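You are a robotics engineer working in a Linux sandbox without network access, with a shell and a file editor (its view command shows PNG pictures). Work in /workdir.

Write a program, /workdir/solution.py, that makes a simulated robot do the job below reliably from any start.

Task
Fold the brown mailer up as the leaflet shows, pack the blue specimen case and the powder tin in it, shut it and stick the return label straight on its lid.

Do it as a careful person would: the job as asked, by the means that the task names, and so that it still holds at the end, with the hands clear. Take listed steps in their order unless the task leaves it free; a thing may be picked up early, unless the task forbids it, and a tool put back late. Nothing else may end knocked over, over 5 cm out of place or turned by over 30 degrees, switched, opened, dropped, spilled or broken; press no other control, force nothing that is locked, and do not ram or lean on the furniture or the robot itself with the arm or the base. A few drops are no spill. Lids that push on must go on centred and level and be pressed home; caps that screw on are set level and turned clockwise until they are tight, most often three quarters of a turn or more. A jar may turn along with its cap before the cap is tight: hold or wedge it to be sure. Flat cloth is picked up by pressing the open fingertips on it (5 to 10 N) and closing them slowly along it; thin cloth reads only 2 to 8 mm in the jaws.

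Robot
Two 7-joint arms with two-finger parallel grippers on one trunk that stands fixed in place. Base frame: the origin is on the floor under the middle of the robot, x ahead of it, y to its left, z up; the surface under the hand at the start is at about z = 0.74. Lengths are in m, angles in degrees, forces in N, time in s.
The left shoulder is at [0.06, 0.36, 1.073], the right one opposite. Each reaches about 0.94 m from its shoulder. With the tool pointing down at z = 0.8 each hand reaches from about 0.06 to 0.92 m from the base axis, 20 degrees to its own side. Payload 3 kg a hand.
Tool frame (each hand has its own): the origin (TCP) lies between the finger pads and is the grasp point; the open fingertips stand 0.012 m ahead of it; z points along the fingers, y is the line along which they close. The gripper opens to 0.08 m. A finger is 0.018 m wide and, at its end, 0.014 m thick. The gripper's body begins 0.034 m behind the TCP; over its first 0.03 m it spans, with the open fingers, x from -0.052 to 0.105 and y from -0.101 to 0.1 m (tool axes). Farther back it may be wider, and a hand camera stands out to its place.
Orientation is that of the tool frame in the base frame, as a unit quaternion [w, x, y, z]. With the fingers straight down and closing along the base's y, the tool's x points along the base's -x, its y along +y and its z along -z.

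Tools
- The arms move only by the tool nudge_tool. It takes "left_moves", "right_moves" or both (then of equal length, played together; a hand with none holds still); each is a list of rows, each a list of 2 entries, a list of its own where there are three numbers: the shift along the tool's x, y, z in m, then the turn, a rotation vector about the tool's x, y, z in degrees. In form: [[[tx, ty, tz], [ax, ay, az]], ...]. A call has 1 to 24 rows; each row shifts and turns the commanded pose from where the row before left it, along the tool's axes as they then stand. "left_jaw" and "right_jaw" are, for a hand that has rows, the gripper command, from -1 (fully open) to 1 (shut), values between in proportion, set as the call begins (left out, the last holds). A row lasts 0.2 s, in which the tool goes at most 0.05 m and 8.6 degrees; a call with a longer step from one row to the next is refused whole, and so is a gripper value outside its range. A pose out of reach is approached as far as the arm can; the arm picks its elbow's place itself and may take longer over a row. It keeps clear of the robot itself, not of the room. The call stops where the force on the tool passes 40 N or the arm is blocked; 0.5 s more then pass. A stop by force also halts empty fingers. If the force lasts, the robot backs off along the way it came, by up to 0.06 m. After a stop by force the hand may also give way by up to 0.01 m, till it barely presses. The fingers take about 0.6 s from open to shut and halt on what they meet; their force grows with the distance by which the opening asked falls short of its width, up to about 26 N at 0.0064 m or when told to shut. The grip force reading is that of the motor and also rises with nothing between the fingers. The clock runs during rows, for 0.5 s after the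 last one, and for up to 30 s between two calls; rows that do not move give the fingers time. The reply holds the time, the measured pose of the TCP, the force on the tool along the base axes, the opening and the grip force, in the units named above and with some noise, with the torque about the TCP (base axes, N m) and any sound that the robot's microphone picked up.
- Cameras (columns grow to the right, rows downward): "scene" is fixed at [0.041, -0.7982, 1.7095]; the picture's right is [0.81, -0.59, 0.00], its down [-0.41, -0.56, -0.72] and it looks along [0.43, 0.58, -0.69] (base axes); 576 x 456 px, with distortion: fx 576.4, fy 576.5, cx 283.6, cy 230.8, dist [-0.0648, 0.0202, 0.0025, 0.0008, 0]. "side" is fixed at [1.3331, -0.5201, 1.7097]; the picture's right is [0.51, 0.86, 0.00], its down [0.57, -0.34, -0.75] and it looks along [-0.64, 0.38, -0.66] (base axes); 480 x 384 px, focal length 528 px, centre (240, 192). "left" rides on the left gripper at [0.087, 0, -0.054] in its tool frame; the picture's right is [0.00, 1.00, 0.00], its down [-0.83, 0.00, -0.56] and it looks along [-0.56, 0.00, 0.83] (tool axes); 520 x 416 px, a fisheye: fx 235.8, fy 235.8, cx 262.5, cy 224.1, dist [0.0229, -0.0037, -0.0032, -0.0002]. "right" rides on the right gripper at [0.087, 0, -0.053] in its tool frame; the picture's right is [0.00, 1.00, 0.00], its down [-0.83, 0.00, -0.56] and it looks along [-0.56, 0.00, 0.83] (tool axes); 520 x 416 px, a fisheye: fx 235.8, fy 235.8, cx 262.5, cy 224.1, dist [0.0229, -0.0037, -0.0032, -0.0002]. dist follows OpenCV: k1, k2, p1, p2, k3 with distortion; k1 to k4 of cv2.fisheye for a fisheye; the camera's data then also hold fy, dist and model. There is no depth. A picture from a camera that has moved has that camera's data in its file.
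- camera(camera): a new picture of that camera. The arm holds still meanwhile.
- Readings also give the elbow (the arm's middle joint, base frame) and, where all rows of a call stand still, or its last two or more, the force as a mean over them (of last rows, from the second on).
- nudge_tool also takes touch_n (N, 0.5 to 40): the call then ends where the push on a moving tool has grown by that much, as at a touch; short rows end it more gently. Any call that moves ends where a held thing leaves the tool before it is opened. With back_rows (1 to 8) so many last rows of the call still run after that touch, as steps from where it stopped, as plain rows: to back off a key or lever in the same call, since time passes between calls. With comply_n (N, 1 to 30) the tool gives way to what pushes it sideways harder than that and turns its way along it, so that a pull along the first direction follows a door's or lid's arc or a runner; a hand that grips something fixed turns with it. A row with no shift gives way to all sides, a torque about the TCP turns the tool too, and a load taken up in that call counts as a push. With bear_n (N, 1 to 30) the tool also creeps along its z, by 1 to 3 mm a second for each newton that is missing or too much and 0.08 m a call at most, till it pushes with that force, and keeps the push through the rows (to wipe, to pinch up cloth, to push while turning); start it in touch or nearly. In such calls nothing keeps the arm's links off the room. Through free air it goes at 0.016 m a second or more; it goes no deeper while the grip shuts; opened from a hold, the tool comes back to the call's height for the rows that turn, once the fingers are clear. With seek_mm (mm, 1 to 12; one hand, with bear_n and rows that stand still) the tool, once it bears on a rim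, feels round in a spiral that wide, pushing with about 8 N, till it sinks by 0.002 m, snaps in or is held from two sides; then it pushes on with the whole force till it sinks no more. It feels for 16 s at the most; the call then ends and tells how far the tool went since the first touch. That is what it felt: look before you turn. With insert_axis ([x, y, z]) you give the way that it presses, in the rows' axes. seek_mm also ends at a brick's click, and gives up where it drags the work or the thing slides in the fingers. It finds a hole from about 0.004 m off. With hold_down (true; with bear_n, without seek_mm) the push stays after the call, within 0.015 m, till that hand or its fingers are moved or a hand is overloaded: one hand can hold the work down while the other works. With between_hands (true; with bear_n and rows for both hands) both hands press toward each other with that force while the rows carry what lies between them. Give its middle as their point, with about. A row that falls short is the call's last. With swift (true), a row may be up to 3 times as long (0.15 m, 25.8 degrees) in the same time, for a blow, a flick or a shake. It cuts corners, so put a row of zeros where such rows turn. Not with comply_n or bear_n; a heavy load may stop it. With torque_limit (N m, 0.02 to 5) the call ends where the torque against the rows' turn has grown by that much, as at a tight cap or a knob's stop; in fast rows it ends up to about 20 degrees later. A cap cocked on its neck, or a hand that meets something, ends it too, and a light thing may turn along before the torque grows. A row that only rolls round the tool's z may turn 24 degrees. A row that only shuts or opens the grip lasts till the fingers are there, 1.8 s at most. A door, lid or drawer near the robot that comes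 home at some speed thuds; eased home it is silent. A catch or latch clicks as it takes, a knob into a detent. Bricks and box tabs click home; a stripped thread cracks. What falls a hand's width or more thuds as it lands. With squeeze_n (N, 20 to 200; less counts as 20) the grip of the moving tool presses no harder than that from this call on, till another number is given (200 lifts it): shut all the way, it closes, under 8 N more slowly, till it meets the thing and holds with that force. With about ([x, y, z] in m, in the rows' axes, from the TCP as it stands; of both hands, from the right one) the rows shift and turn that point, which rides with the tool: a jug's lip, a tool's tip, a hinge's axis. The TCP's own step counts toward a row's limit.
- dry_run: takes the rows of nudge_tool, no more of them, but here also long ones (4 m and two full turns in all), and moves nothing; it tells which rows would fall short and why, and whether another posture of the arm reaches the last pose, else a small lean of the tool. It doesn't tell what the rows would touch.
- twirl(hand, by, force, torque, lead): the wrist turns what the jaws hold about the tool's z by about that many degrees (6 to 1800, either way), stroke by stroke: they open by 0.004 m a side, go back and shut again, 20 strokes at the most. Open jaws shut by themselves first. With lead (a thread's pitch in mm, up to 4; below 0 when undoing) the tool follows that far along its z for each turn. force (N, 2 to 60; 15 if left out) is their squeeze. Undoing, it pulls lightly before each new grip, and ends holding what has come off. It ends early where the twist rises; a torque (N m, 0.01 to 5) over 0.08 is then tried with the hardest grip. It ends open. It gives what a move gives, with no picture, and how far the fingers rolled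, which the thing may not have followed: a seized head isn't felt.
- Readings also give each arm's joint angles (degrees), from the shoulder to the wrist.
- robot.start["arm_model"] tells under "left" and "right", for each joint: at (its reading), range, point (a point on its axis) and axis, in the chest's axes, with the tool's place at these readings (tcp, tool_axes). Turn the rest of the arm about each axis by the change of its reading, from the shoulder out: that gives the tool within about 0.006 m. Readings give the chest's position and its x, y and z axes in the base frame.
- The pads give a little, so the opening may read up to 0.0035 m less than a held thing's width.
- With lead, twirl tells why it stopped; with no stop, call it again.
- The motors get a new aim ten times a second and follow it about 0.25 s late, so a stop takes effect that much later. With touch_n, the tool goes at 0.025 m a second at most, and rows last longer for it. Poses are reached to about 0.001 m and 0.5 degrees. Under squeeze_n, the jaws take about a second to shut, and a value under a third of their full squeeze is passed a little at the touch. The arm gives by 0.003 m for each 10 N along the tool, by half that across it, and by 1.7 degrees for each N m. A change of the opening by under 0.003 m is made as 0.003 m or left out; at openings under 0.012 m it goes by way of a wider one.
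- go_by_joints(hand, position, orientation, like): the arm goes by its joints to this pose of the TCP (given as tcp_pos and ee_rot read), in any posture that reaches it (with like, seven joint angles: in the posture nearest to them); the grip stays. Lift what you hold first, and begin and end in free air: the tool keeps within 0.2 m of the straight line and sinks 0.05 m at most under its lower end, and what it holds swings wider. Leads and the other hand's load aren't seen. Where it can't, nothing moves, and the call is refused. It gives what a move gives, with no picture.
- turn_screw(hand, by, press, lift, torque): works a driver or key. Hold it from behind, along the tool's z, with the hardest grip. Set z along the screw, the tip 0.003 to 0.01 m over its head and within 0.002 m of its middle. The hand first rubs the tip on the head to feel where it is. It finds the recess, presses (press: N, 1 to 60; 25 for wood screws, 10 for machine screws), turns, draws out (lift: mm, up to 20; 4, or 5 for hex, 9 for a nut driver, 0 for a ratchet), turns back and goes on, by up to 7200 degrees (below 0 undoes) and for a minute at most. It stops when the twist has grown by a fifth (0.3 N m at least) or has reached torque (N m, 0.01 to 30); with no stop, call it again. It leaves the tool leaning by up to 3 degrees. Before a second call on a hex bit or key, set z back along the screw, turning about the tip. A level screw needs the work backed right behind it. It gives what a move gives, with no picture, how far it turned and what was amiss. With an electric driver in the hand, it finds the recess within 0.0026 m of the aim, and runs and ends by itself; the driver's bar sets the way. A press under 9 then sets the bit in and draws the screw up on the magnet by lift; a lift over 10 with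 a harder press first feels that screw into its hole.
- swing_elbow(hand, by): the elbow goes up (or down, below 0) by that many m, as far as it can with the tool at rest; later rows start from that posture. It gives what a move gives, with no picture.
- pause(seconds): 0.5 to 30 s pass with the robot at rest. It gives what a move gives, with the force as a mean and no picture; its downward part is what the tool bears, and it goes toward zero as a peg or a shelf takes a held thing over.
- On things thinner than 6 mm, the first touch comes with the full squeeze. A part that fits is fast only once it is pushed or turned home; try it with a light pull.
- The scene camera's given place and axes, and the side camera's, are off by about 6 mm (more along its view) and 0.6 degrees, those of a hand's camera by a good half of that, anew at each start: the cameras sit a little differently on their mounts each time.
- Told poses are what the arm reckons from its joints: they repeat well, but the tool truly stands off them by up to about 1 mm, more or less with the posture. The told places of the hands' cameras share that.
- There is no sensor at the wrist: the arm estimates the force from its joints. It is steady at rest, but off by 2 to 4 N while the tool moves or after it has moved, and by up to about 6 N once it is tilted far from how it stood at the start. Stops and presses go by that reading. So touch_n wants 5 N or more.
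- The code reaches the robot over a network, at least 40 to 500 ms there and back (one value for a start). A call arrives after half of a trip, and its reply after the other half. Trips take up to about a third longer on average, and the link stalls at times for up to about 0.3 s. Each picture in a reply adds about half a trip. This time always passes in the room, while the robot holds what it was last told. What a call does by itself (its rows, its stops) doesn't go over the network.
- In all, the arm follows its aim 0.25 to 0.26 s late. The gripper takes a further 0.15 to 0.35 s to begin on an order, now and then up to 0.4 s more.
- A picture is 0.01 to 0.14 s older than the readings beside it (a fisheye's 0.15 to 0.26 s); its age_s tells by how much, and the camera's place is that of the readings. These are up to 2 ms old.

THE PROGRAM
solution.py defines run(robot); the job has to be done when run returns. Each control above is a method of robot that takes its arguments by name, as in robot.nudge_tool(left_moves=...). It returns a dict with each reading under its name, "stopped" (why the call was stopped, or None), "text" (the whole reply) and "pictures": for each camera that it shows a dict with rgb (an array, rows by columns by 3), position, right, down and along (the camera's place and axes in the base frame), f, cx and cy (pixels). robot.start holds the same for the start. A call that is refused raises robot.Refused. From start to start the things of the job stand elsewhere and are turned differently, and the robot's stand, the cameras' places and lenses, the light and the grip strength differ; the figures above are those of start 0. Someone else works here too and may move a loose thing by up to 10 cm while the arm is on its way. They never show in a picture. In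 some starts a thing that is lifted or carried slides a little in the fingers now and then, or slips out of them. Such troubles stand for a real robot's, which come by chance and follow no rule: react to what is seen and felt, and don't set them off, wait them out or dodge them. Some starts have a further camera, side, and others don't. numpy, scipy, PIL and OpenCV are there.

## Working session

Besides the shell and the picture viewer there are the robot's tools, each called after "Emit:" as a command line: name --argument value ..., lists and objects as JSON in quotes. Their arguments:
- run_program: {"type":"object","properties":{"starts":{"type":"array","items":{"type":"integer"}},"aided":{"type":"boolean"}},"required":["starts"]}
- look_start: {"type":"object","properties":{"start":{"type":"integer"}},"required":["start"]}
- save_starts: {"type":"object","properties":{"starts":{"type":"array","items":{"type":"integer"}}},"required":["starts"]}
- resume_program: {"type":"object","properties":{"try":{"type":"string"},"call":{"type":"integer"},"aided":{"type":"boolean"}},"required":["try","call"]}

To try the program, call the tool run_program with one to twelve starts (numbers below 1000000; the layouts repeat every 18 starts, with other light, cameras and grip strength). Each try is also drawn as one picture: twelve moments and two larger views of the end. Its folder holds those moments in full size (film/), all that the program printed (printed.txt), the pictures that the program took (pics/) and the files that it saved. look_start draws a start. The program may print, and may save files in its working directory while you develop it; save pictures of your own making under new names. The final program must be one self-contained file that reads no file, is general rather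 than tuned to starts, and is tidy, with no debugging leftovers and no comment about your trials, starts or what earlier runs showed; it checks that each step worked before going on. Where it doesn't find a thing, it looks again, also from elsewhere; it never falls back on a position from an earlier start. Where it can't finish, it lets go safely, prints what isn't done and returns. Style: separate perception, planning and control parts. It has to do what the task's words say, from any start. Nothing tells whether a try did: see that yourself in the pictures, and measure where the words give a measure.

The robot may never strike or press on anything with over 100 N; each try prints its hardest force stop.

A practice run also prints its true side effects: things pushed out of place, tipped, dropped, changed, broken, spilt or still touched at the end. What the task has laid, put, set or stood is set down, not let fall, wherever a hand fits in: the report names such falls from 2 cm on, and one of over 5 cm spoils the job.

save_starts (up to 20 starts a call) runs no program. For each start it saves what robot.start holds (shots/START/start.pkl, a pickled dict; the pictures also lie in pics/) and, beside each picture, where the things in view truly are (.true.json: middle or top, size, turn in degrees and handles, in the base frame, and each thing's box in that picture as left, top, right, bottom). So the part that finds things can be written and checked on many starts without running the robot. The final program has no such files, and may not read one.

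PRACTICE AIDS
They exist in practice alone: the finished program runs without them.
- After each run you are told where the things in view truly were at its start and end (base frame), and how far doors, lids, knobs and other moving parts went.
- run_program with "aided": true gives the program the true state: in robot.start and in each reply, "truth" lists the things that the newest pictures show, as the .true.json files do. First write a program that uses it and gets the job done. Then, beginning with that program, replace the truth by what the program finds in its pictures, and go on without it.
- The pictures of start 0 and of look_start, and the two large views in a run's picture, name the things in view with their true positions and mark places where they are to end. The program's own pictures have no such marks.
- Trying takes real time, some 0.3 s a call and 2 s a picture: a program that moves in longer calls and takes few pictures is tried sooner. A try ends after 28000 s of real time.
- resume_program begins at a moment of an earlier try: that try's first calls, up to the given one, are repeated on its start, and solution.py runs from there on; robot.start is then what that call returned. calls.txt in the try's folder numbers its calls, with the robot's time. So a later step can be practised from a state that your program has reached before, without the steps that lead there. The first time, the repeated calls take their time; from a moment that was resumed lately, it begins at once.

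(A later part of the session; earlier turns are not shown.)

View /workdir/v/a.png

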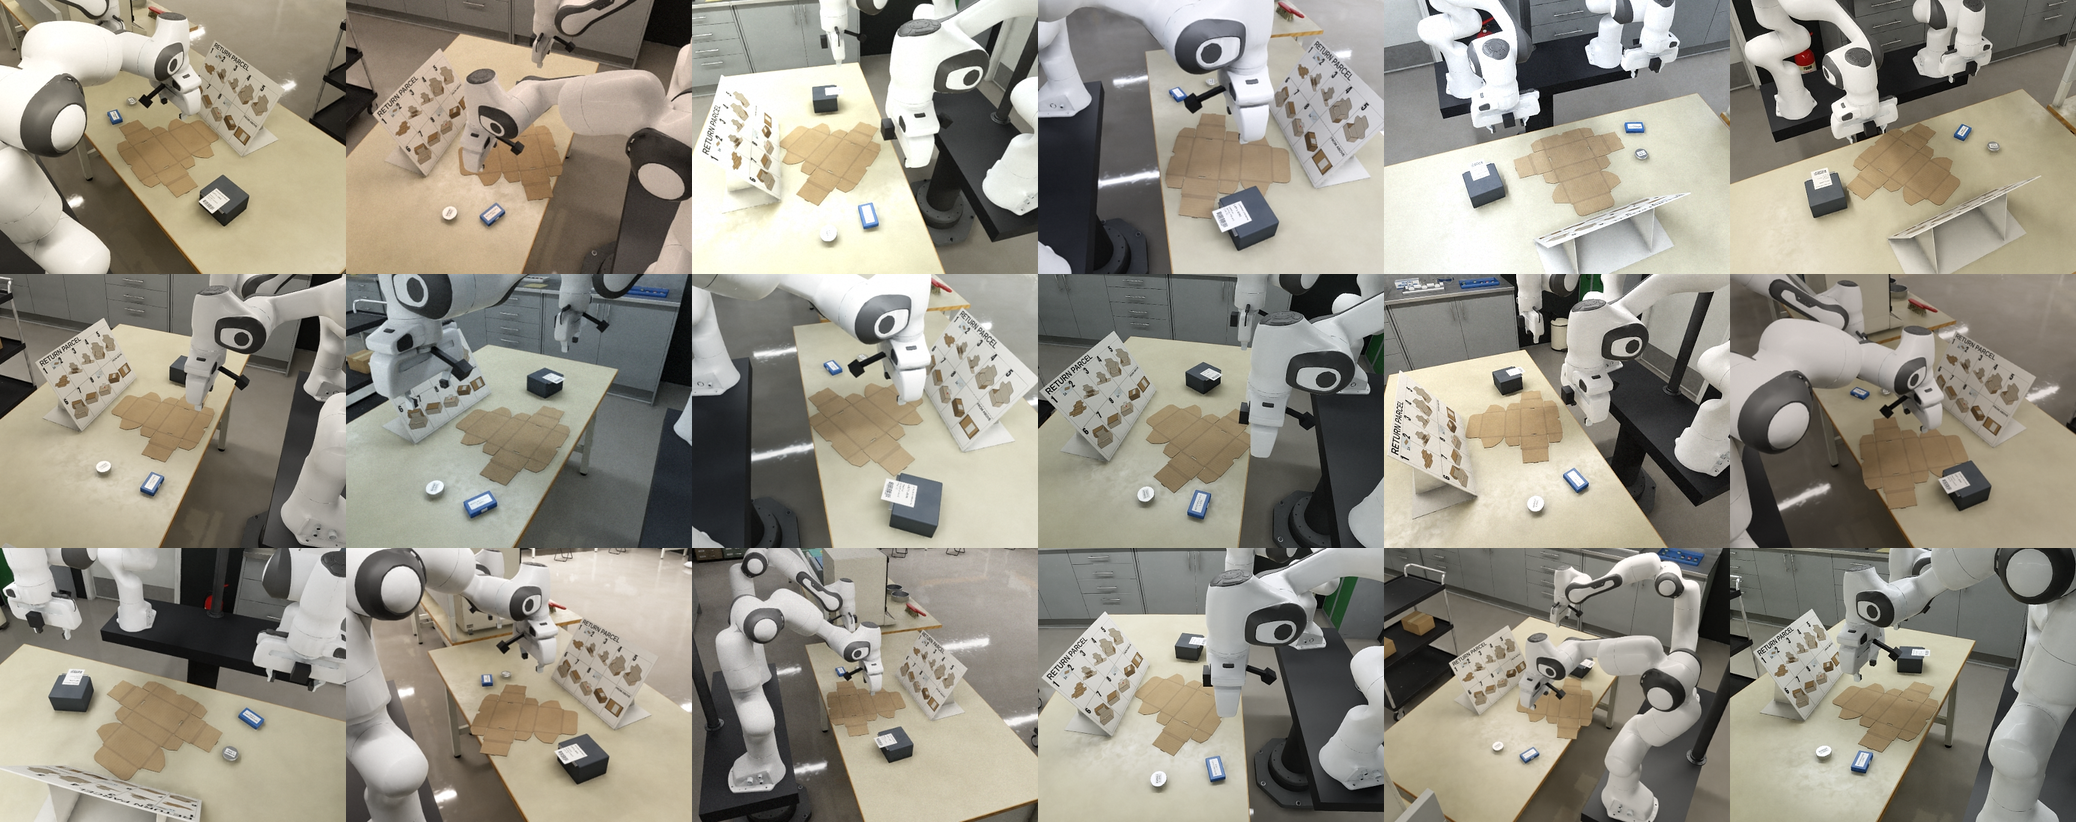

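```bash
mkdir -p /workdir/dev; cd /workdir; cat > dev/geo.py <<'E'
import numpy as np, cv2, json, pickle
from scipy.spatial.transform import Rotation as Rot
def project(cam, P):
    P=np.asarray(P,float); sh=P.shape[:-1]
    d=P.reshape(-1,3)-np.asarray(cam['position'])
    x=d@np.asarray(cam['right']); y=d@np.asarray(cam['down']); z=d@np.asarray(cam['along'])
    f=cam['f']; fy=cam.get('fy',f); k=cam.get('dist'); m=cam.get('model')
    if m=='fisheye':
        r=np.hypot(x,y); th=np.arctan2(r,z); t2=th*th
        td=th*(1+t2*(k[0]+t2*(k[1]+t2*(k[2]+t2*k[3]))))
        s=td/np.maximum(r,1e-9); u=x*s; v=y*s
    else:
        z=np.maximum(z,1e-3); u=x/z; v=y/z
        if k is not None:
            r2=u*u+v*v; g=1+r2*(k[0]+r2*(k[1]+r2*k[4]))
            u,v=u*g+2*k[2]*u*v+k[3]*(r2+2*u*u), v*g+k[2]*(r2+2*v*v)+2*k[3]*u*v
    return np.stack([cam['cx']+f*u,cam['cy']+fy*v],-1).reshape(sh+(2,))
def rays(cam, uv):
    uv=np.asarray(uv,float).reshape(-1,2)
    f=cam['f']; fy=cam.get('fy',f); k=cam.get('dist'); m=cam.get('model')
    u=(uv[:,0]-cam['cx'])/f; v=(uv[:,1]-cam['cy'])/fy
    if m=='fisheye':
        td=np.hypot(u,v); th=td.copy()
        for _ in range(12):
            t2=th*th; th=td/(1+t2*(k[0]+t2*(k[1]+t2*(k[2]+t2*k[3]))))
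        s=np.sin(th)/np.maximum(td,1e-9); d=np.stack([u*s,v*s,np.cos(th)],-1)
    else:
        x,y=u.copy(),v.copy()
        if k is not None:
            for _ in range(10):
                r2=x*x+y*y; g=1+r2*(k[0]+r2*(k[1]+r2*k[4]))
                x=(u-2*k[2]*x*y-k[3]*(r2+2*x*x))/g; y=(v-k[2]*(r2+2*y*y)-2*k[3]*x*y)/g
        d=np.stack([x,y,np.ones_like(x)],-1); d/=np.linalg.norm(d,axis=1,keepdims=True)
    return d@np.array([cam['right'],cam['down'],cam['along']])
def on_plane(cam,uv,z):
    d=rays(cam,uv); p=np.asarray(cam['position']); return p+d*((z-p[2])/d[:,2])[:,None]
def tri(cams,uvs):
    A=np.zeros((3,3)); b=np.zeros(3)
    for c,uv in zip(cams,uvs):
        d=rays(c,uv)[0]; M=np.eye(3)-np.outer(d,d); A+=M; b+=M@np.asarray(c['position'])
    return np.linalg.solve(A,b)
def load(path):
    c=json.load(open(path.replace('.png','.json'))); c['rgb']=cv2.imread(path)[:,:,::-1].copy(); return c
def warp(cam,o,ex,ey,w,h):
    j,i=np.meshgrid(np.arange(w),np.arange(h))
    P=np.asarray(o)+j[...,None]*np.asarray(ex)+i[...,None]*np.asarray(ey)
    uv=project(cam,P).astype(np.float32)
    return cv2.remap(cam['rgb'],uv[...,0],uv[...,1],cv2.INTER_CUBIC)
def save(p,rgb): cv2.imwrite(p,np.ascontiguousarray(rgb[:,:,::-1]))
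E
python3 - <<'E'
import sys; sys.path.insert(0,'dev')
from geo import *
sc=load('shots/0/pics/000_scene.png'); r=load('shots/0/pics/000_right.png')
k=2200/2156
def S(u,v): return (u*k/2,v*k/2)
def R(u,v): return ((u*k-1152)/2,v*k/2)
print(on_plane(sc,[S(788,510)],.74),on_plane(r,[R(1578,512),R(1900,527)],.74))
print(tri([sc,r],[S(928,292),R(1555,783)]))
print(on_plane(r,[R(1400,110),R(1650,85),R(1900,112),R(1400,640),R(1540,662)],.74))
E
```

```text
[[ 0.80108386 -0.22112462  0.74      ]] [[ 0.79608245 -0.22942186  0.74      ]
 [ 0.8365536   0.1893344   0.74      ]]
[ 0.93328506 -0.24354497  1.01132839]
[[ 0.36403596 -0.35543481  0.74      ]
 [ 0.36696264 -0.14865741  0.74      ]
 [ 0.36287435  0.06125103  0.74      ]
 [ 1.13855409 -0.59942672  0.74      ]
 [ 1.16436631 -0.33423921  0.74      ]]
```

```bash
cd /workdir; cat > dev/ctl0.py <<'E'
import numpy as np, cv2, json, pickle, math
from scipy.spatial.transform import Rotation as Rot, Slerp
DOWN=np.array([[-1.,0,0],[0,1,0],[0,0,-1]])
def Rz(a): return Rot.from_euler('z',a,degrees=True).as_matrix()
def Ry(a): return Rot.from_euler('y',a,degrees=True).as_matrix()
def Rx(a): return Rot.from_euler('x',a,degrees=True).as_matrix()
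def q2R(q): return Rot.from_quat([q[1],q[2],q[3],q[0]]).as_matrix()
def R2q(R):
    q=Rot.from_matrix(R).as_quat(); return [float(q[3]),float(q[0]),float(q[1]),float(q[2])]
class Bot:
    def __init__(s,robot):
        s.r=robot; s.last=dict(robot.start); s.n=0
    def pose(s,h): return np.array(s.last[h+'_tcp_pos']), q2R(s.last[h+'_ee_rot'])
    def upd(s,rep):
        s.last.update({k:v for k,v in rep.items()}); return rep
    def rows(s,h,way,step=0.045,turn=8.0):
        p,R=s.pose(h); out=[]
        for q,Q in way:
            q=np.array(q,float); Q=R if Q is None else Q
            rv=Rot.from_matrix(R.T@Q).as_rotvec()
            n=max(1,math.ceil(np.linalg.norm(q-p)/step-1e-6),math.ceil(np.degrees(np.linalg.norm(rv))/turn-1e-6))
            d=(q-p)/n
            for i in range(n):
                out.append([(R.T@d).tolist(),np.degrees(rv/n).tolist()]); R=R@Rot.from_rotvec(rv/n).as_matrix()
            p=q
        return out
    def go(s,h,*way,jaw=None,step=0.045,turn=8.0,**kw):
        rows=s.rows(h,way,step,turn)
        for i in range(0,len(rows),24):
            a={h+'_moves':rows[i:i+24]}
            if jaw is not None: a[h+'_jaw']=jaw
            rep=s.upd(s.r.nudge_tool(**a,**kw))
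            if rep['stopped']: break
        p,R=s.pose(h)
        print(h,'p',p.round(4),'err',((p-np.array(way[-1][0]))*1000).round(1),'F',rep[h+'_ft_force'],'w',rep[h+'_gripper_width'],rep['stopped'])
        return rep
    def cam(s,c):
        return s.r.camera(camera=c)['pictures'][c]
def cam_pose(target,along,dist,xhint=(-1,0,0)):
    """tool pose that puts the hand camera dist from target looking along"""
    a=np.array(along,float); a/=np.linalg.norm(a)
    ca=np.array([-.56,0,.83]); ca/=np.linalg.norm(ca); cr=np.array([0,1.,0]); cd=np.cross(ca,cr)
    r=np.cross(a,np.array(xhint,float)); r/=np.linalg.norm(r); d=np.cross(a,r)
    R=np.array([r,d,a]).T@np.array([cr,cd,ca])
    return np.array(target)-a*dist-R@np.array([.087,0,-.054]),R
E
cat > dev/e1.py <<'E'
def run(robot):
    b=Bot(robot)
    o=np.array([.80,-.225,.74]); ex=np.array([.037,.414,0]); ey=np.array([.133,-.018,.271])
    n=np.cross(ex,ey); n/=np.linalg.norm(n)
    rep=b.go('right',([.55,-.15,1.08],DOWN)); print(rep['text']); print(rep.keys(), rep['pictures'].keys())
    for v in (0.72,0.33):
        for u in (0.1,0.3,0.5,0.7,0.9):
            t=o+u*ex+v*ey
            R=Ry(-8)@DOWN
            a=R@np.array([-.56,0,.83])
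            p=t-a*0.19-R@np.array([.087,0,-.054])
            if v<.5: R=Ry(-15)@DOWN; a=R@np.array([-.56,0,.83]); p=t-a*0.17-R@np.array([.087,0,-.054])
            else: R=Ry(-25)@DOWN; a=R@np.array([-.56,0,.83]); p=t-a*0.17-R@np.array([.087,0,-.054])
            print('gap',(p-o)@n)
            b.go('right',(p,R)); b.cam('right')
    b.go('right',([.55,-.0,.95],DOWN))
    for x,y in ((.6,0),(.6,-.15),(.6,.13),(.75,0),(.5,0)):
        R=Ry(30)@DOWN
        b.go('right',([x-.03,y,.86],R)); b.cam('right')
    b.go('right',([.5,-.2,.95],DOWN))
    b.go('right',([.52,-.348,.87],DOWN)); b.cam('right')
    b.go('right',([.45,-.348,.87],Ry(-30)@DOWN)); b.cam('right')
    b.go('right',([.45,-.348,.80],Ry(-50)@DOWN)); b.cam('right')
E
cat dev/ctl0.py dev/e1.py > solution.py
```

```text
(no output)
```

Emit:
run_program --starts '[0]' --aided true

```text
start 0: the program ran to its end; ended at 45 s after 39 calls; force stops 0; side effects: none; picture: runs/002_start0/film.png
truly, at the start (base frame, m): brown mailer middle [0.535, -0.007, 0.741], turned -93.0 degrees; blue specimen case middle [0.519, 0.277, 0.749], turned -102.0 degrees; brown mailer inside top [0.539, -0.007, 0.743], turned -93.0 degrees; powder tin middle [0.634, 0.325, 0.749], turned -96.0 degrees; return label middle [0.531, -0.348, 0.816], turned -86.0 degrees; brown mailer right wall top middle [0.526, -0.162, 0.741], turned to -0.0 degrees (shut 90.0, open 0.0); brown mailer right outer wall middle [0.528, -0.127, 0.741], turned to -0.0 degrees (shut 90.0, open 0.0); brown mailer right inner wall middle [0.524, -0.196, 0.741], turned to -0.0 degrees (shut 90.0, open 0.0); brown mailer right front ear middle [0.447, -0.11, 0.741], turned to -0.0 degrees (shut 90.0, open 0.0); brown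 mailer right back ear middle [0.61, -0.119, 0.741], turned to 0.0 degrees (shut 90.0, open 0.0); label feeder middle [0.574, -0.346, 0.777], turned -86.0 degrees; brown mailer left inner wall middle [0.545, 0.181, 0.741], turned to -0.0 degrees (shut 90.0, open 0.0); brown mailer front wall middle [0.452, -0.002, 0.741], turned to 0.0 degrees (shut 90.0, open 0.0); brown mailer back wall middle [0.618, -0.012, 0.741], turned to -0.0 degrees (shut 90.0, open 0.0); brown mailer left wall top middle [0.543, 0.147, 0.741], turned to -0.0 degrees (shut 90.0, open 0.0); brown mailer right lid wing middle [0.693, -0.116, 0.741], turned to 0.0 degrees (shut 90.0, open 0.0)
truly, at the end (base frame, m): brown mailer middle [0.535, -0.007, 0.741], turned -93.0 degrees; blue specimen case middle [0.519, 0.277, 0.749], turned -102.0 degrees; brown mailer inside top [0.539, -0.007, 0.743], turned -93.0 degrees; powder tin middle [0.634, 0.325, 0.749], turned -96.0 degrees; return label middle [0.531, -0.348, 0.816], turned -86.0 degrees; label feeder middle [0.574, -0.346, 0.777], turned -86.0 degrees; brown mailer right inner wall middle [0.524, -0.196, 0.741], turned to -0.0 degrees (shut 90.0, open 0.0); brown mailer right wall top middle [0.526, -0.162, 0.741], turned to -0.0 degrees (shut 90.0, open 0.0); brown mailer right outer wall middle [0.528, -0.127, 0.741], turned to -0.0 degrees (shut 90.0, open 0.0); brown mailer right front ear middle [0.447, -0.11, 0.741], turned to -0.0 degrees (shut 90.0, open 0.0); brown mailer right back ear middle [0.61, -0.119, 0.741], turned to 0.0 degrees (shut 90.0, open 0.0); brown mailer right lid wing middle [0.693, -0.116, 0.741], turned to 0.0 degrees (shut 90.0, open 0.0); brown mailer left inner wall middle [0.545, 0.181, 0.741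], turned to -0.0 degrees (shut 90.0, open 0.0); brown mailer front wall middle [0.452, -0.002, 0.741], turned to 0.0 degrees (shut 90.0, open 0.0); brown mailer left wall top middle [0.543, 0.147, 0.741], turned to -0.0 degrees (shut 90.0, open 0.0); brown mailer back wall middle [0.618, -0.012, 0.741], turned to -0.0 degrees (shut 90.0, open 0.0)
truly, parts that move: brown mailer right wall top turns from 90 (shut) to 0 (open) degrees: -0 at the start, -0 to -0 on the way, -0 at the end; brown mailer right outer wall turns from 90 (shut) to 0 (open) degrees: -0 at the start, -0 to -0 on the way, -0 at the end; brown mailer right inner wall turns from 90 (shut) to 0 (open) degrees: -0 at the start, -0 to -0 on the way, -0 at the end; brown mailer right front ear turns from 90 (shut) to 0 (open) degrees: -0 at the start, -0 to -0 on the way, -0 at the end; brown mailer right back ear turns from 90 (shut) to 0 (open) degrees: 0 at the start, 0 to 0 on the way, 0 at the end; brown mailer left inner wall turns from 90 (shut) to 0 (open) degrees: -0 at the start, -0 to -0 on the way, -0 at the end; brown mailer front wall turns from 90 (shut) to 0 (open) degrees: 0 at the start, 0 to 0 on the way, 0 at the end; brown mailer back wall turns from 90 (shut) to 0 (open) degrees: -0 at the start, -0 to -0 on the way, -0 at the end
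eys(['stopped', 'text', 'clock', 'left_tcp_pos', 'left_ee_rot', 'left_ft_force', 'left_wrist_torque', 'left_gripper_width', 'left_grasp_force', 'left_joint angles', 'left_elbow', 'right_tcp_pos', 'right_ee_rot', 'right_ft_force', 'right_wrist_torque', 'right_gripper_width', 'right_grasp_force', 'right_joint angles', 'right_elbow', "right joints allow a turn about the tool's z of", 'chest position', 'chest axes', 'truth', 'pictures']) dict_keys([])
gap -0.07296468050669765
right p [ 0.8554 -0.1967  1.0101] err [ 0.2 -0.1 -0.5] F [1.9, 0.9, -0.3] w 0.0801 None
gap -0.07296468050669767
right p [ 0.8621 -0.1134  1.011 ] err [-0.5  0.4  0.4] F [2.2, 1.3, 0.6] w 0.0801 None
gap -0.07296468050669772
right p [ 0.8705 -0.032   1.0111] err [ 0.5 -1.   0.5] F [2.6, -0.8, 0.6] w 0.0801 None
gap -0.07296468050669765
right p [ 0.8691 -0.0277  1.0107] err [ -8.3 -79.5   0.1] F [0.9, -0.2, 0.2] w 0.0801 None
gap -0.07296468050669769
right p [ 0.868  -0.0244  1.0105] err [-1.68e+01 -1.59e+02 -1.00e-01] F [0.5, 0.8, 0.1] w 0.0801 None
gap -0.06356262712350903
right p [ 0.8173 -0.1898  0.9109] err [ 0.2 -0.3 -0.5] F [3.7, 2.1, -0.2] w 0.0801 None
gap -0.06356262712350907
right p [ 0.824  -0.1067  0.911 ] err [-0.5  0.  -0.4] F [1.4, 0.5, 0.8] w 0.0801 None
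gap -0.0635626271235091
right p [ 0.8316 -0.0237  0.912 ] err [-0.3  0.2  0.6] F [0.9, -0.1, 1.6] w 0.0801 None
gap -0.06356262712350903
right p [ 8.332e-01 -1.000e-04  9.107e-01] err [ -6.1 -59.   -0.7] F [0.4, -0.5, 0.3] w 0.0801 None
gap -0.06356262712350906
right p [0.8322 0.0016 0.9106] err [ -14.5 -140.1   -0.8] F [0.1, -0.6, 0.5] w 0.0801 None
right p [5.498e-01 6.000e-04 9.504e-01] err [-0.2  0.6  0.4] F [2.0, 0.0, 0.9] w 0.0801 None
right p [ 0.5695 -0.      0.8596] err [-0.5 -0.  -0.4] F [-0.2, -1.8, 0.9] w 0.0801 None
right p [ 0.5705 -0.1507  0.8606] err [ 0.5 -0.7  0.6] F [0.4, -1.8, 1.8] w 0.0801 None
right p [0.5698 0.1305 0.8583] err [-0.2  0.5 -1.7] F [-1.4, -1.3, -0.9] w 0.0801 None
right p [0.6182 0.0871 0.859 ] err [-101.8   87.1   -1. ] F [-0.8, 0.3, 0.4] w 0.0801 None
right p [ 0.4703 -0.      0.8606] err [ 0.3 -0.   0.6] F [0.0, -0.8, 1.9] w 0.0801 None
right p [ 0.5011 -0.1989  0.9492] err [ 1.1  1.1 -0.8] F [-0.8, 1.0, -0.1] w 0.0801 None
right p [ 0.5197 -0.3485  0.8693] err [-0.3 -0.5 -0.7] F [0.2, 0.7, 0.5] w 0.0801 None
right p [ 0.4494 -0.3471  0.8705] err [-0.6  0.9  0.5] F [4.2, 0.5, -0.3] w 0.0801 None
right p [ 0.4494 -0.3486  0.863 ] err [-0.6 -0.6 63. ] F [3.2, -0.5, -1.1] w 0.0801 None
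```

```bash
cd /workdir; ls runs/002_start0 runs/002_start0/pics | head -80; head -30 runs/002_start0/printed.txt | cut -c1-250; head runs/002_start0/calls.txt | cut -c1-300; python3 - <<'E'
import sys,glob; sys.path.insert(0,'dev')
from geo import *
fs=sorted(glob.glob('runs/002_start0/pics/*right.png'))
print(fs)
o=np.array([.80,-.225,.74]); ex=np.array([.037,.414,0]); ey=np.array([.133,-.018,.271])
W=1800;H=1280
acc=np.zeros((H,W,3)); best=np.full((H,W),1e9)
j,i=np.meshgrid(np.arange(W),np.arange(H))
O=o+1.02*ex+1.02*ey; EX=-ex*1.04/W; EY=-ey*1.04/H
P=O+j[...,None]*EX+i[...,None]*EY
for f in fs[:11]:
    c=load(f); im=warp(c,O,EX,EY,W,H); uv=project(c,P)
    d=np.linalg.norm(P-c['position'],axis=-1)
    bad=(uv[...,1]>275)|(uv[...,1]<5)|(np.hypot(uv[...,0]-262,uv[...,1]-224)>245)
    d[bad]=1e8
    m=d<best; acc[m]=im[m]; best[m]=d[m]
save('v/a.png',acc.astype(np.uint8))
E
```

```text
runs/002_start0:
calls.txt
film
film.png
pics
printed.txt
solution.py

runs/002_start0/pics:
000_left.json
000_left.png
000_right.json
000_right.png
000_scene.json
000_scene.png
000_side.json
000_side.png
003_right.json
003_right.png
006_right.json
006_right.png
008_right.json
008_right.png
010_right.json
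010_right.png
013_right.json
013_right.png
015_right.json
015_right.png
017_right.json
017_right.png
020_right.json
020_right.png
022_right.json
022_right.png
024_right.json
024_right.png
028_right.json
028_right.png
030_right.json
030_right.png
033_right.json
033_right.png
035_right.json
035_right.png
037_right.json
037_right.png
041_right.json
041_right.png
043_right.json
043_right.png
046_right.json
046_right.png
right p [ 0.5498 -0.15    1.08  ] err [-0.2  0.   0. ] F [0.1, -0.2, 0.8] w 0.0801 None
clock: 0.9
left_tcp_pos: [0.5913, 0.3551, 1.0522]
left_ee_rot: [0.001, 0.0, 1.0, 0.0]
left_ft_force: [0.5, 2.4, 1.3]
left_wrist_torque: [-0.19, -0.1, -0.03]
left_gripper_width: 0.0801
left_grasp_force: 0.0
left_joint angles: [0.6, -1.6, -0.1, 123.4, 0.0, 58.2, 0.5]
left_elbow: [0.1341, 0.359, 1.3909]
right_tcp_pos: [0.5498, -0.15, 1.08]
right_ee_rot: [0.0, 0.0, 1.0, 0.0]
right_ft_force: [0.1, -0.2, 0.8]
right_wrist_torque: [0.01, -0.01, 0.04]
right_gripper_width: 0.0801
right_grasp_force: 0.0
right_joint angles: [18.0, -2.8, 5.1, 120.5, 0.3, 62.3, 23.0]
right_elbow: [0.1212, -0.3319, 1.3927]
right joints allow a turn about the tool's z of: [90.0, -230.0]
chest position: [-0.0002, -0.0, 1.0732]
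chest axes: [[1.0, -0.0001, 0.0002], [0.0001, 1.0, 0.0], [-0.0002, 0.0, 1.0]]
dict_keys(['stopped', 'text', 'clock', 'left_tcp_pos', 'left_ee_rot', 'left_ft_force', 'left_wrist_torque', 'left_gripper_width', 'left_grasp_force', 'left_joint angles', 'left_elbow', 'right_tcp_pos', 'right_ee_rot', 'right_ft_force', 'right_wrist_t
gap -0.07296468050669765
right p [ 0.8554 -0.1967  1.0101] err [ 0.2 -0.1 -0.5] F [1.9, 0.9, -0.3] w 0.0801 None
gap -0.07296468050669767
right p [ 0.8621 -0.1134  1.011 ] err [-0.5  0.4  0.4] F [2.2, 1.3, 0.6] w 0.0801 None
gap -0.07296468050669772
right p [ 0.8705 -0.032   1.0111] err [ 0.5 -1.   0.5] F [2.6, -0.8, 0.6] w 0.0801 None
gap -0.07296468050669765
right p [ 0.8691 -0.0277  1.0107] err [ -8.3 -79.5   0.1] F [0.9, -0.2, 0.2] w 0.0801 None
1 0.9 s nudge_tool
2 3.5 s nudge_tool
3 3.8 s camera
4 5.3 s nudge_tool
5 5.7 s camera
6 7.2 s nudge_tool
7 7.6 s camera
8 8.9 s nudge_tool
9 9.3 s camera
10 10.5 s nudge_tool
['runs/002_start0/pics/000_right.png', 'runs/002_start0/pics/003_right.png', 'runs/002_start0/pics/006_right.png', 'runs/002_start0/pics/008_right.png', 'runs/002_start0/pics/010_right.png', 'runs/002_start0/pics/013_right.png', 'runs/002_start0/pics/015_right.png', 'runs/002_start0/pics/017_right.png', 'runs/002_start0/pics/020_right.png', 'runs/002_start0/pics/022_right.png', 'runs/002_start0/pics/024_right.png', 'runs/002_start0/pics/028_right.png', 'runs/002_start0/pics/030_right.png', 'runs/002_start0/pics/033_right.png', 'runs/002_start0/pics/035_right.png', 'runs/002_start0/pics/037_right.png', 'runs/002_start0/pics/041_right.png', 'runs/002_start0/pics/043_right.png', 'runs/002_start0/pics/046_right.png']
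```

View /workdir/v/a.png

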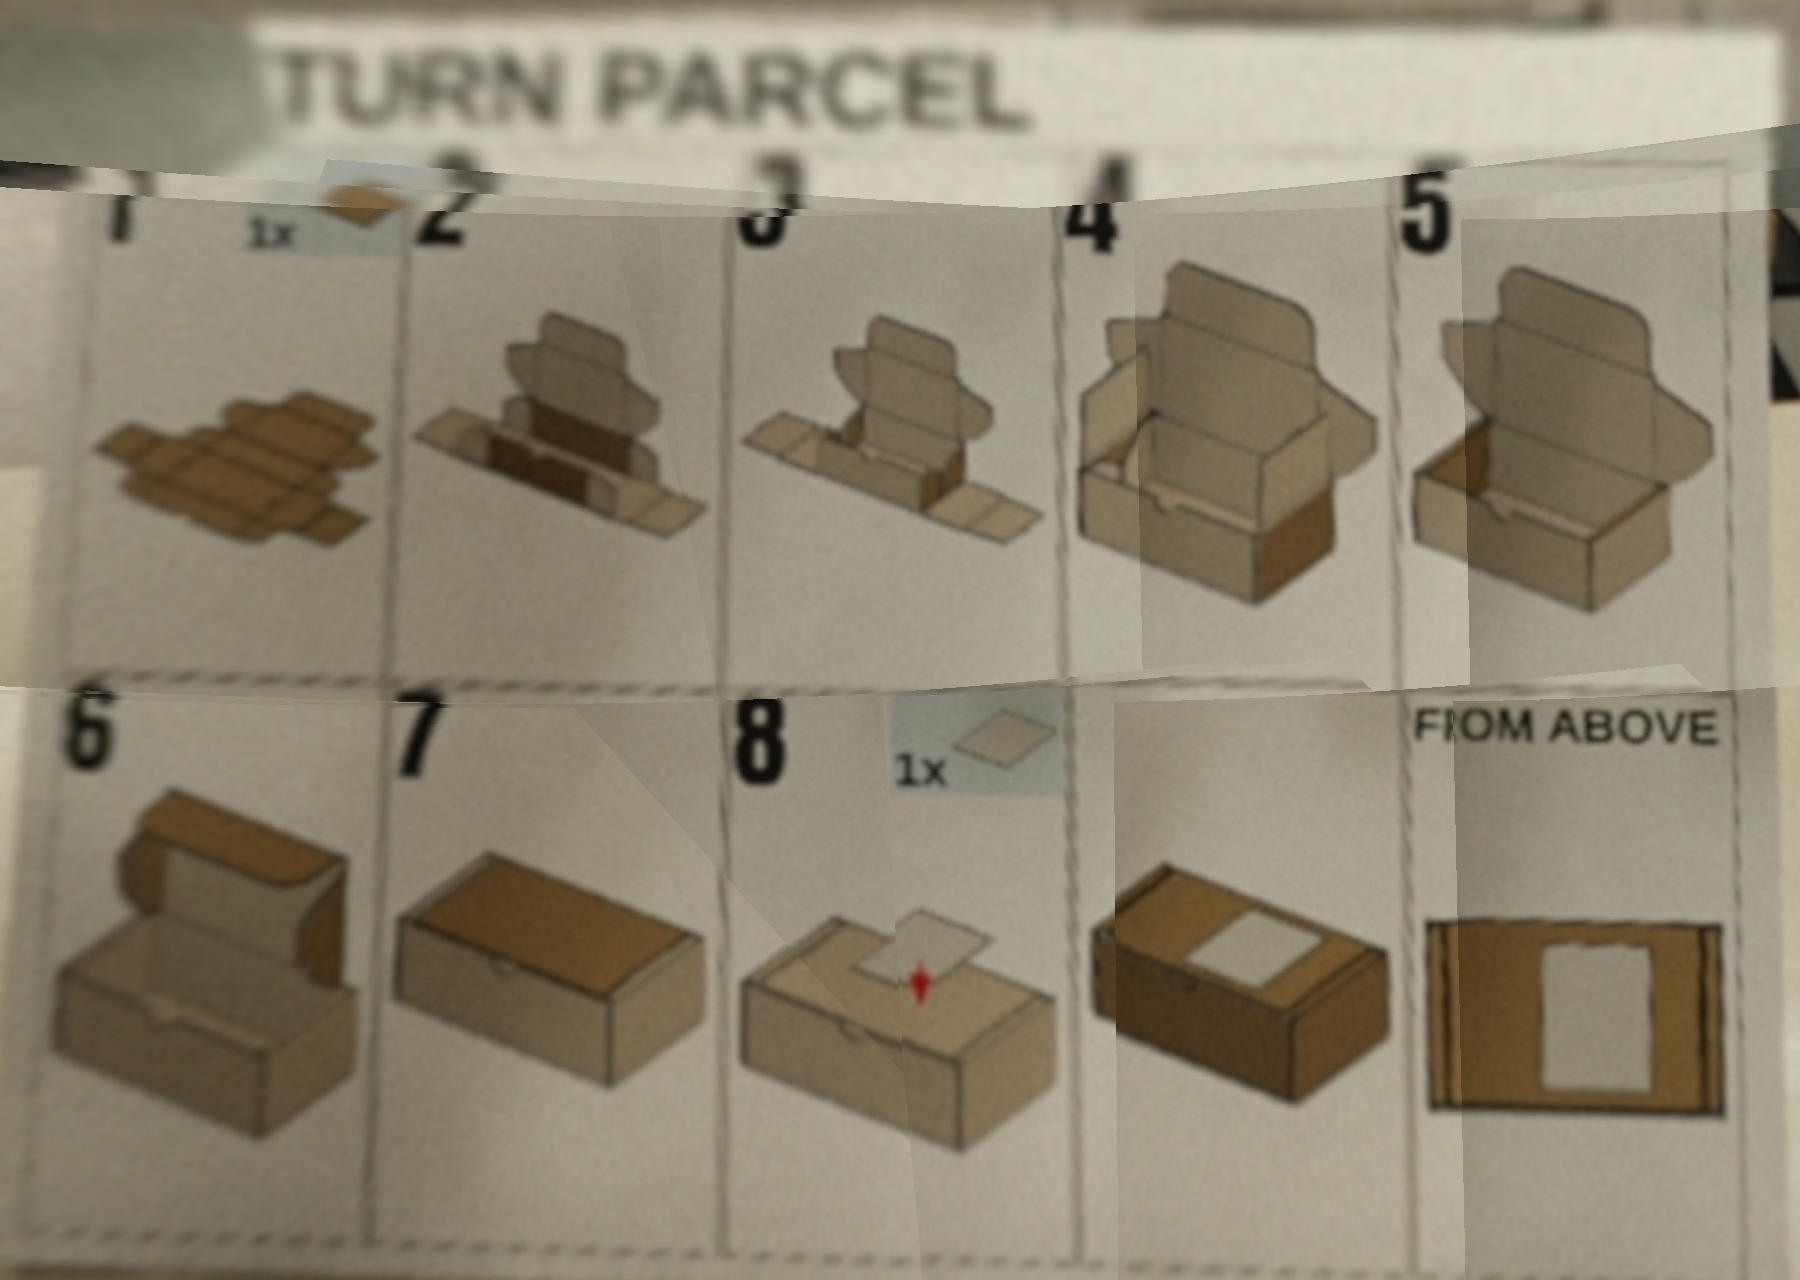

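```bash
cd /workdir; python3 - <<'E'
import sys,glob; sys.path.insert(0,'dev')
from geo import *
fs=[f'runs/002_start0/pics/{n:03d}_right.png' for n in (28,30,33,35,37)]
a=np.radians(-3.3); X=np.array([np.cos(a),np.sin(a),0]); Y=np.array([-np.sin(a),np.cos(a),0])
C=np.array([.5347,-.007,.743])
s=0.00025; W=1900;H=1660
O=C+X*.285+Y*(W/2*s); EX=-Y*s; EY=-X*s
acc=np.zeros((H,W,3)); best=np.full((H,W),1e9)
j,i=np.meshgrid(np.arange(W),np.arange(H))
P=O+j[...,None]*EX+i[...,None]*EY
for f in fs:
    c=load(f); im=warp(c,O,EX,EY,W,H); uv=project(c,P)
    d=np.linalg.norm(P-c['position'],axis=-1)
    bad=(uv[...,1]>275)|(uv[...,1]<5)|(np.hypot(uv[...,0]-262,uv[...,1]-224)>245)
    d[bad]=1e8
    m=d<best; acc[m]=im[m]; best[m]=d[m]
acc=acc.astype(np.uint8)
for k in range(-220,221,20):
    x=int(W/2-k/1000/s); cv2.line(acc,(x,0),(x,20),(0,0,255),1); cv2.putText(acc,str(k),(x-15,40),0,.5,(0,0,255),1)
for k in range(-120,281,20):
    y=int((.285-k/1000)/s); cv2.line(acc,(0,y),(20,y),(0,0,255),1); cv2.putText(acc,str(k),(25,y+5),0,.5,(0,0,255),1)
save('v/a.png',acc)
ims=[load(f'runs/002_start0/pics/{n:03d}_right.png')['rgb'] for n in (41,43,46)]
save('v/b.png',np.hstack(ims))
E
```

```text
(no output)
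```

View /workdir/v/a.png

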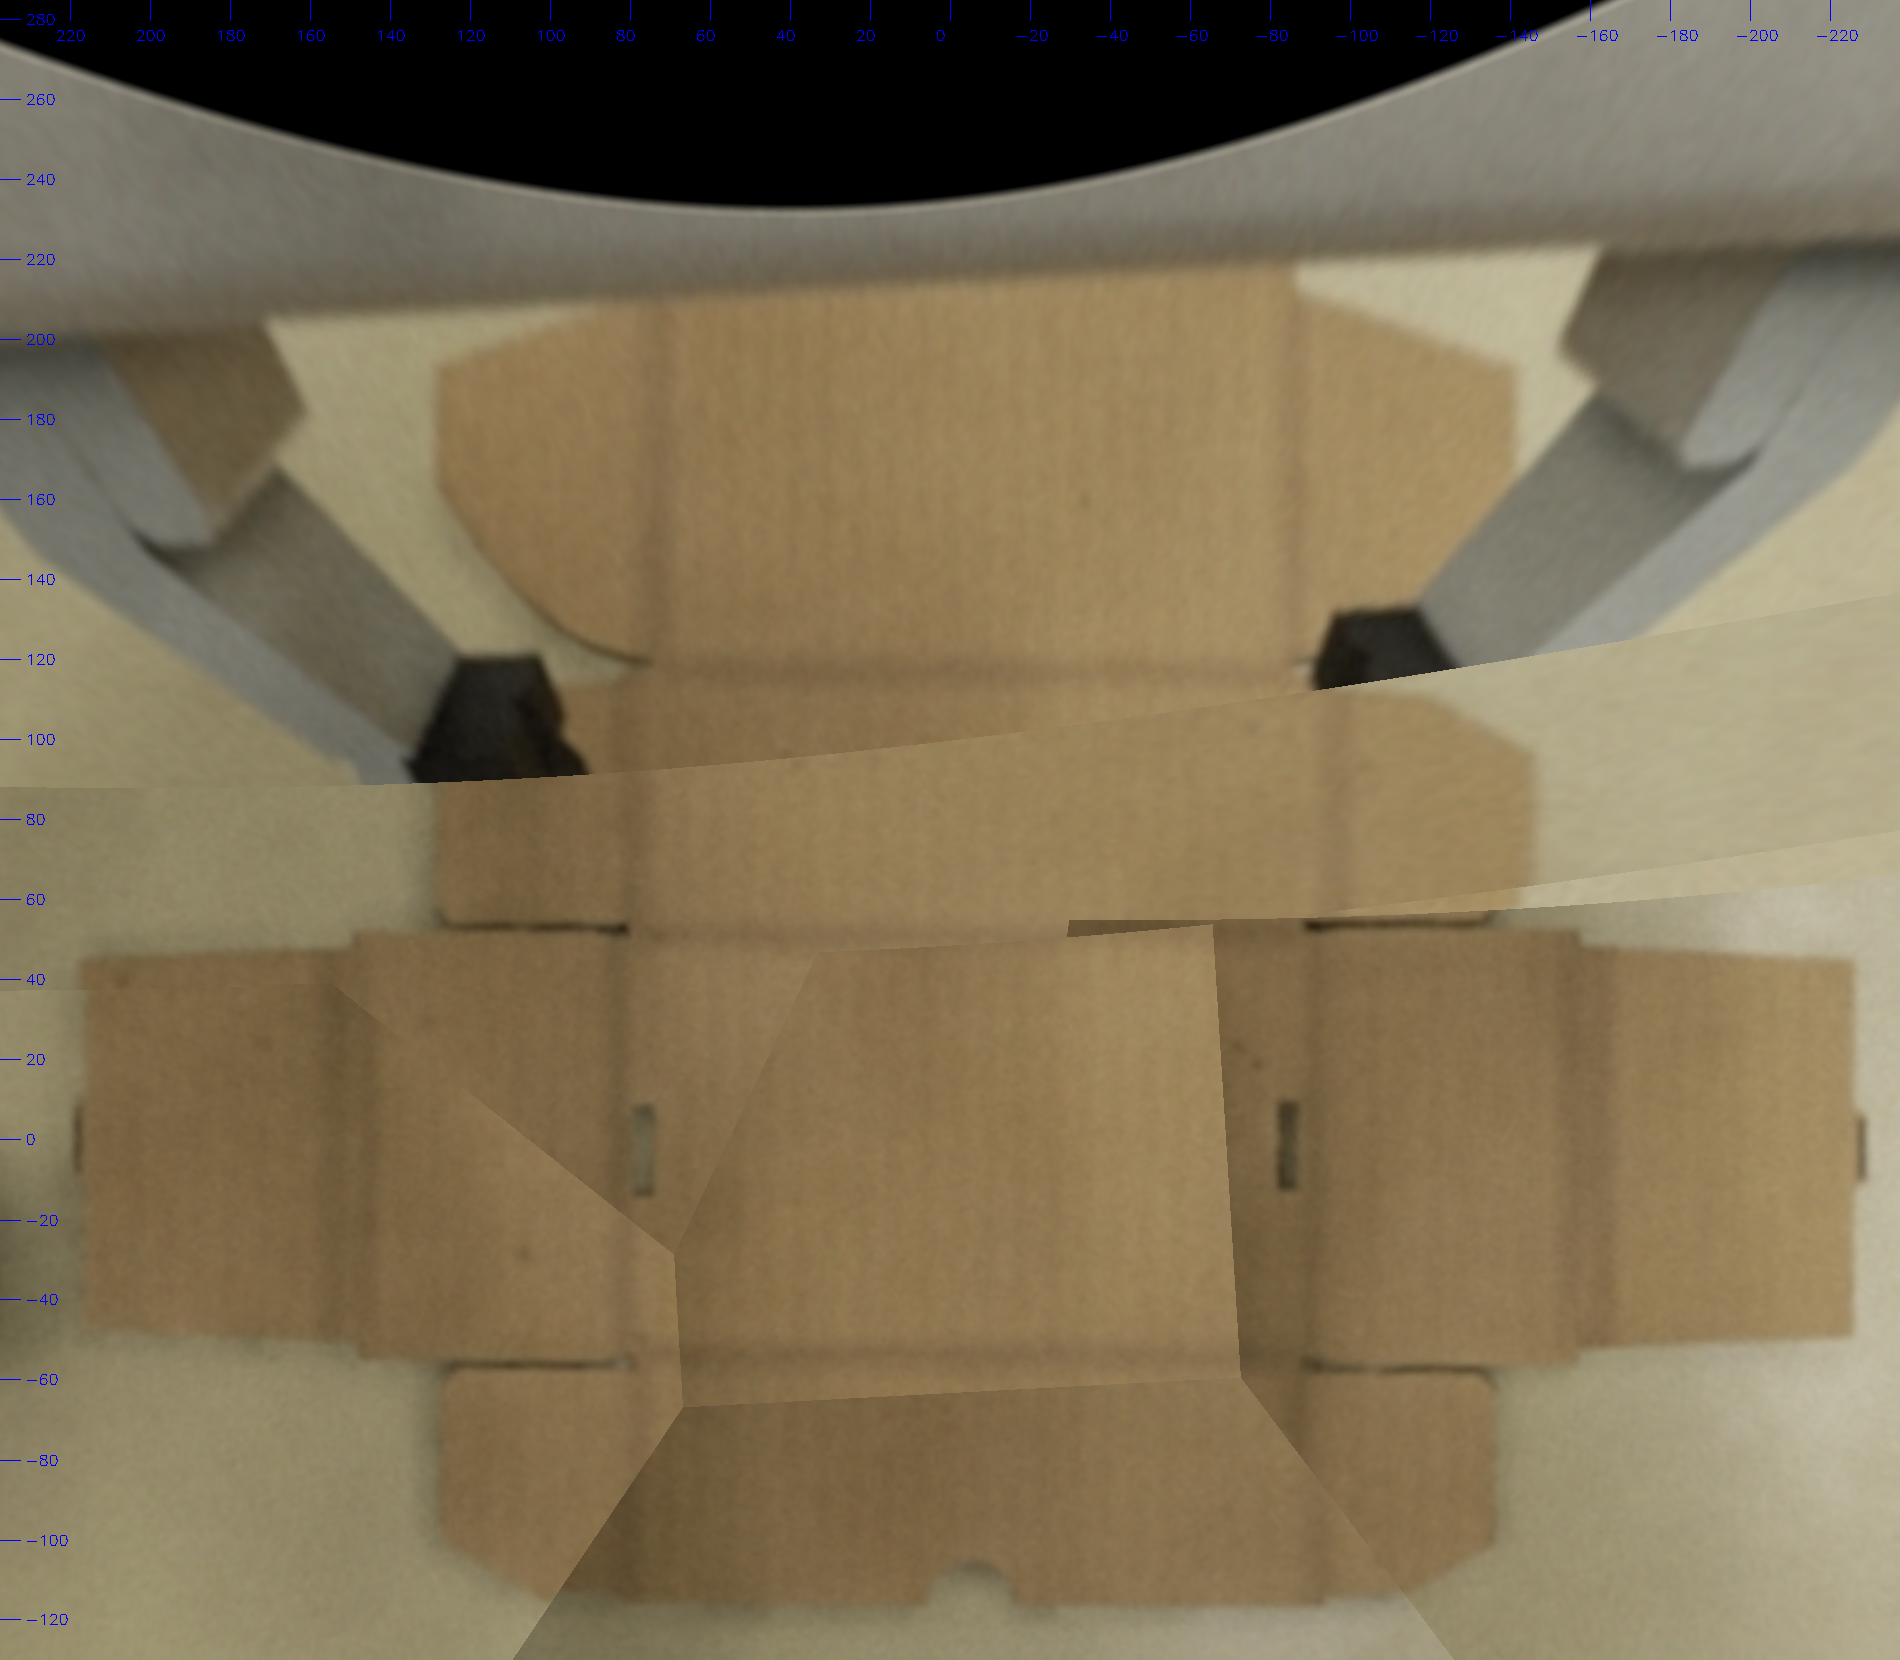

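View /workdir/v/b.png

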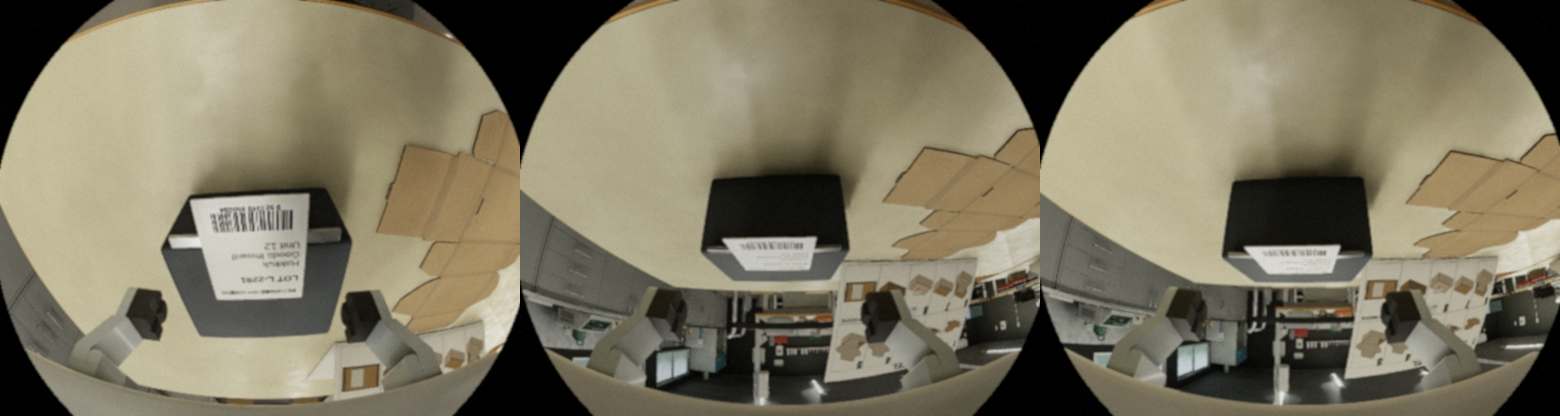

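```bash
cd /workdir; cat > dev/x0.py <<'E'
def truth(b,cam='scene'):
    rep=b.r.camera(camera=cam); T=rep['truth']; T=T['things'] if isinstance(T,dict) else T
    return {t['name'].replace('brown mailer ',''):t for t in T}
def show(b,cams=('scene','side'),tag=''):
    T={}
    for c in cams: T.update(truth(b,c))
    m=T.get('brown mailer',{})
    print(tag,'|',m.get('centre'),m.get('yaw'),m.get('tilt'),{''.join(w[0] for w in k.split())+k[-1]:t['now'] for k,t in T.items() if 'now' in t and abs(t['now'])>.4})
    return T
class Frame:
    def __init__(s,x,y,a): s.o=np.array([x,y,.74]); s.R=Rz(a); s.a=a
    def __call__(s,u,v,z): return s.o+s.R@np.array([u,v,z])/1000
    def tip(s,u,v,z,R=DOWN,off=(0,0,12)):
        Q=s.R@R
        return s(u,v,z)-Q@np.array(off)/1000,Q
E
cat > dev/e2.py <<'E'
def run(robot):
    b=Bot(robot); M=Frame(.5347,-.007,-3.3)
    print(type(robot.start['truth']))
    b.go('left',M.tip(0,165,60),M.tip(0,165,8))
    r=b.go('left',M.tip(0,165,-3),touch_n=6,step=.002)
    r=b.upd(robot.nudge_tool(left_moves=[[[0,0,0],[0,0,0]]]*8,bear_n=20,hold_down=True)); print(r['text'][:330])
    b.go('right',M.tip(-135,-50,60),M.tip(-135,-50,8),jaw=1)
    b.go('right',M.tip(-135,-50,-3),touch_n=6,step=.001)
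    r=b.upd(robot.pause(seconds=.5)); print(r['right_tcp_pos'],r['right_ft_force'])
    for i in range(3):
        r=b.upd(robot.nudge_tool(right_moves=[[[0,0,0],[0,0,0]]]*2)); print(r['right_tcp_pos'],r['right_ft_force'])
    b.go('right',M.tip(-135,-50,4))
    b.go('right',M.tip(-135,-50,.7))
    for u in range(-127,-119):
        b.go('right',M.tip(u,-50,.7))
        if b.last['right_ft_force'][0]<-4: break
    show(b)
    u0=u+9
    L=-51.5-u0
    for th in (5,10,20,30):
        t=np.radians(th)
        b.go('right',M.tip(-51.5-L*np.cos(t)-9,-50,.7+L*np.sin(t)),step=.003)
        show(b,('scene',),th)
    for th in (45,60,75,90):
        t=np.radians(th)
        b.go('right',M.tip(-51.5-55*np.cos(t)-10.5,-50,55*np.sin(t)-8),step=.005)
        show(b,('scene',),th)
    b.go('right',M.tip(-130,-50,50),step=.01)
    show(b,('scene',),'free')
    robot.pause(seconds=10); show(b,('scene',),'free')
    for th in (105,120,140,160):
        ts=np.radians(np.arange(50,th+1,5))
        b.go('right',*[M.tip(-51.5-50*np.cos(t)-10.5,-50,50*np.sin(t)-(8 if t<1.4 else 0)) for t in ts])
        show(b,('scene',),th)
        b.go('right',*[M.tip(-51.5-50*np.cos(t)-10.5,-50,50*np.sin(t)) for t in ts[::-1]],M.tip(-130,-50,40))
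        show(b,('scene',),'free')
    robot.pause(seconds=20); show(b,('scene',),'free')
E
cat dev/ctl0.py dev/x0.py dev/e2.py > solution.py
```

```text
(no output)
```

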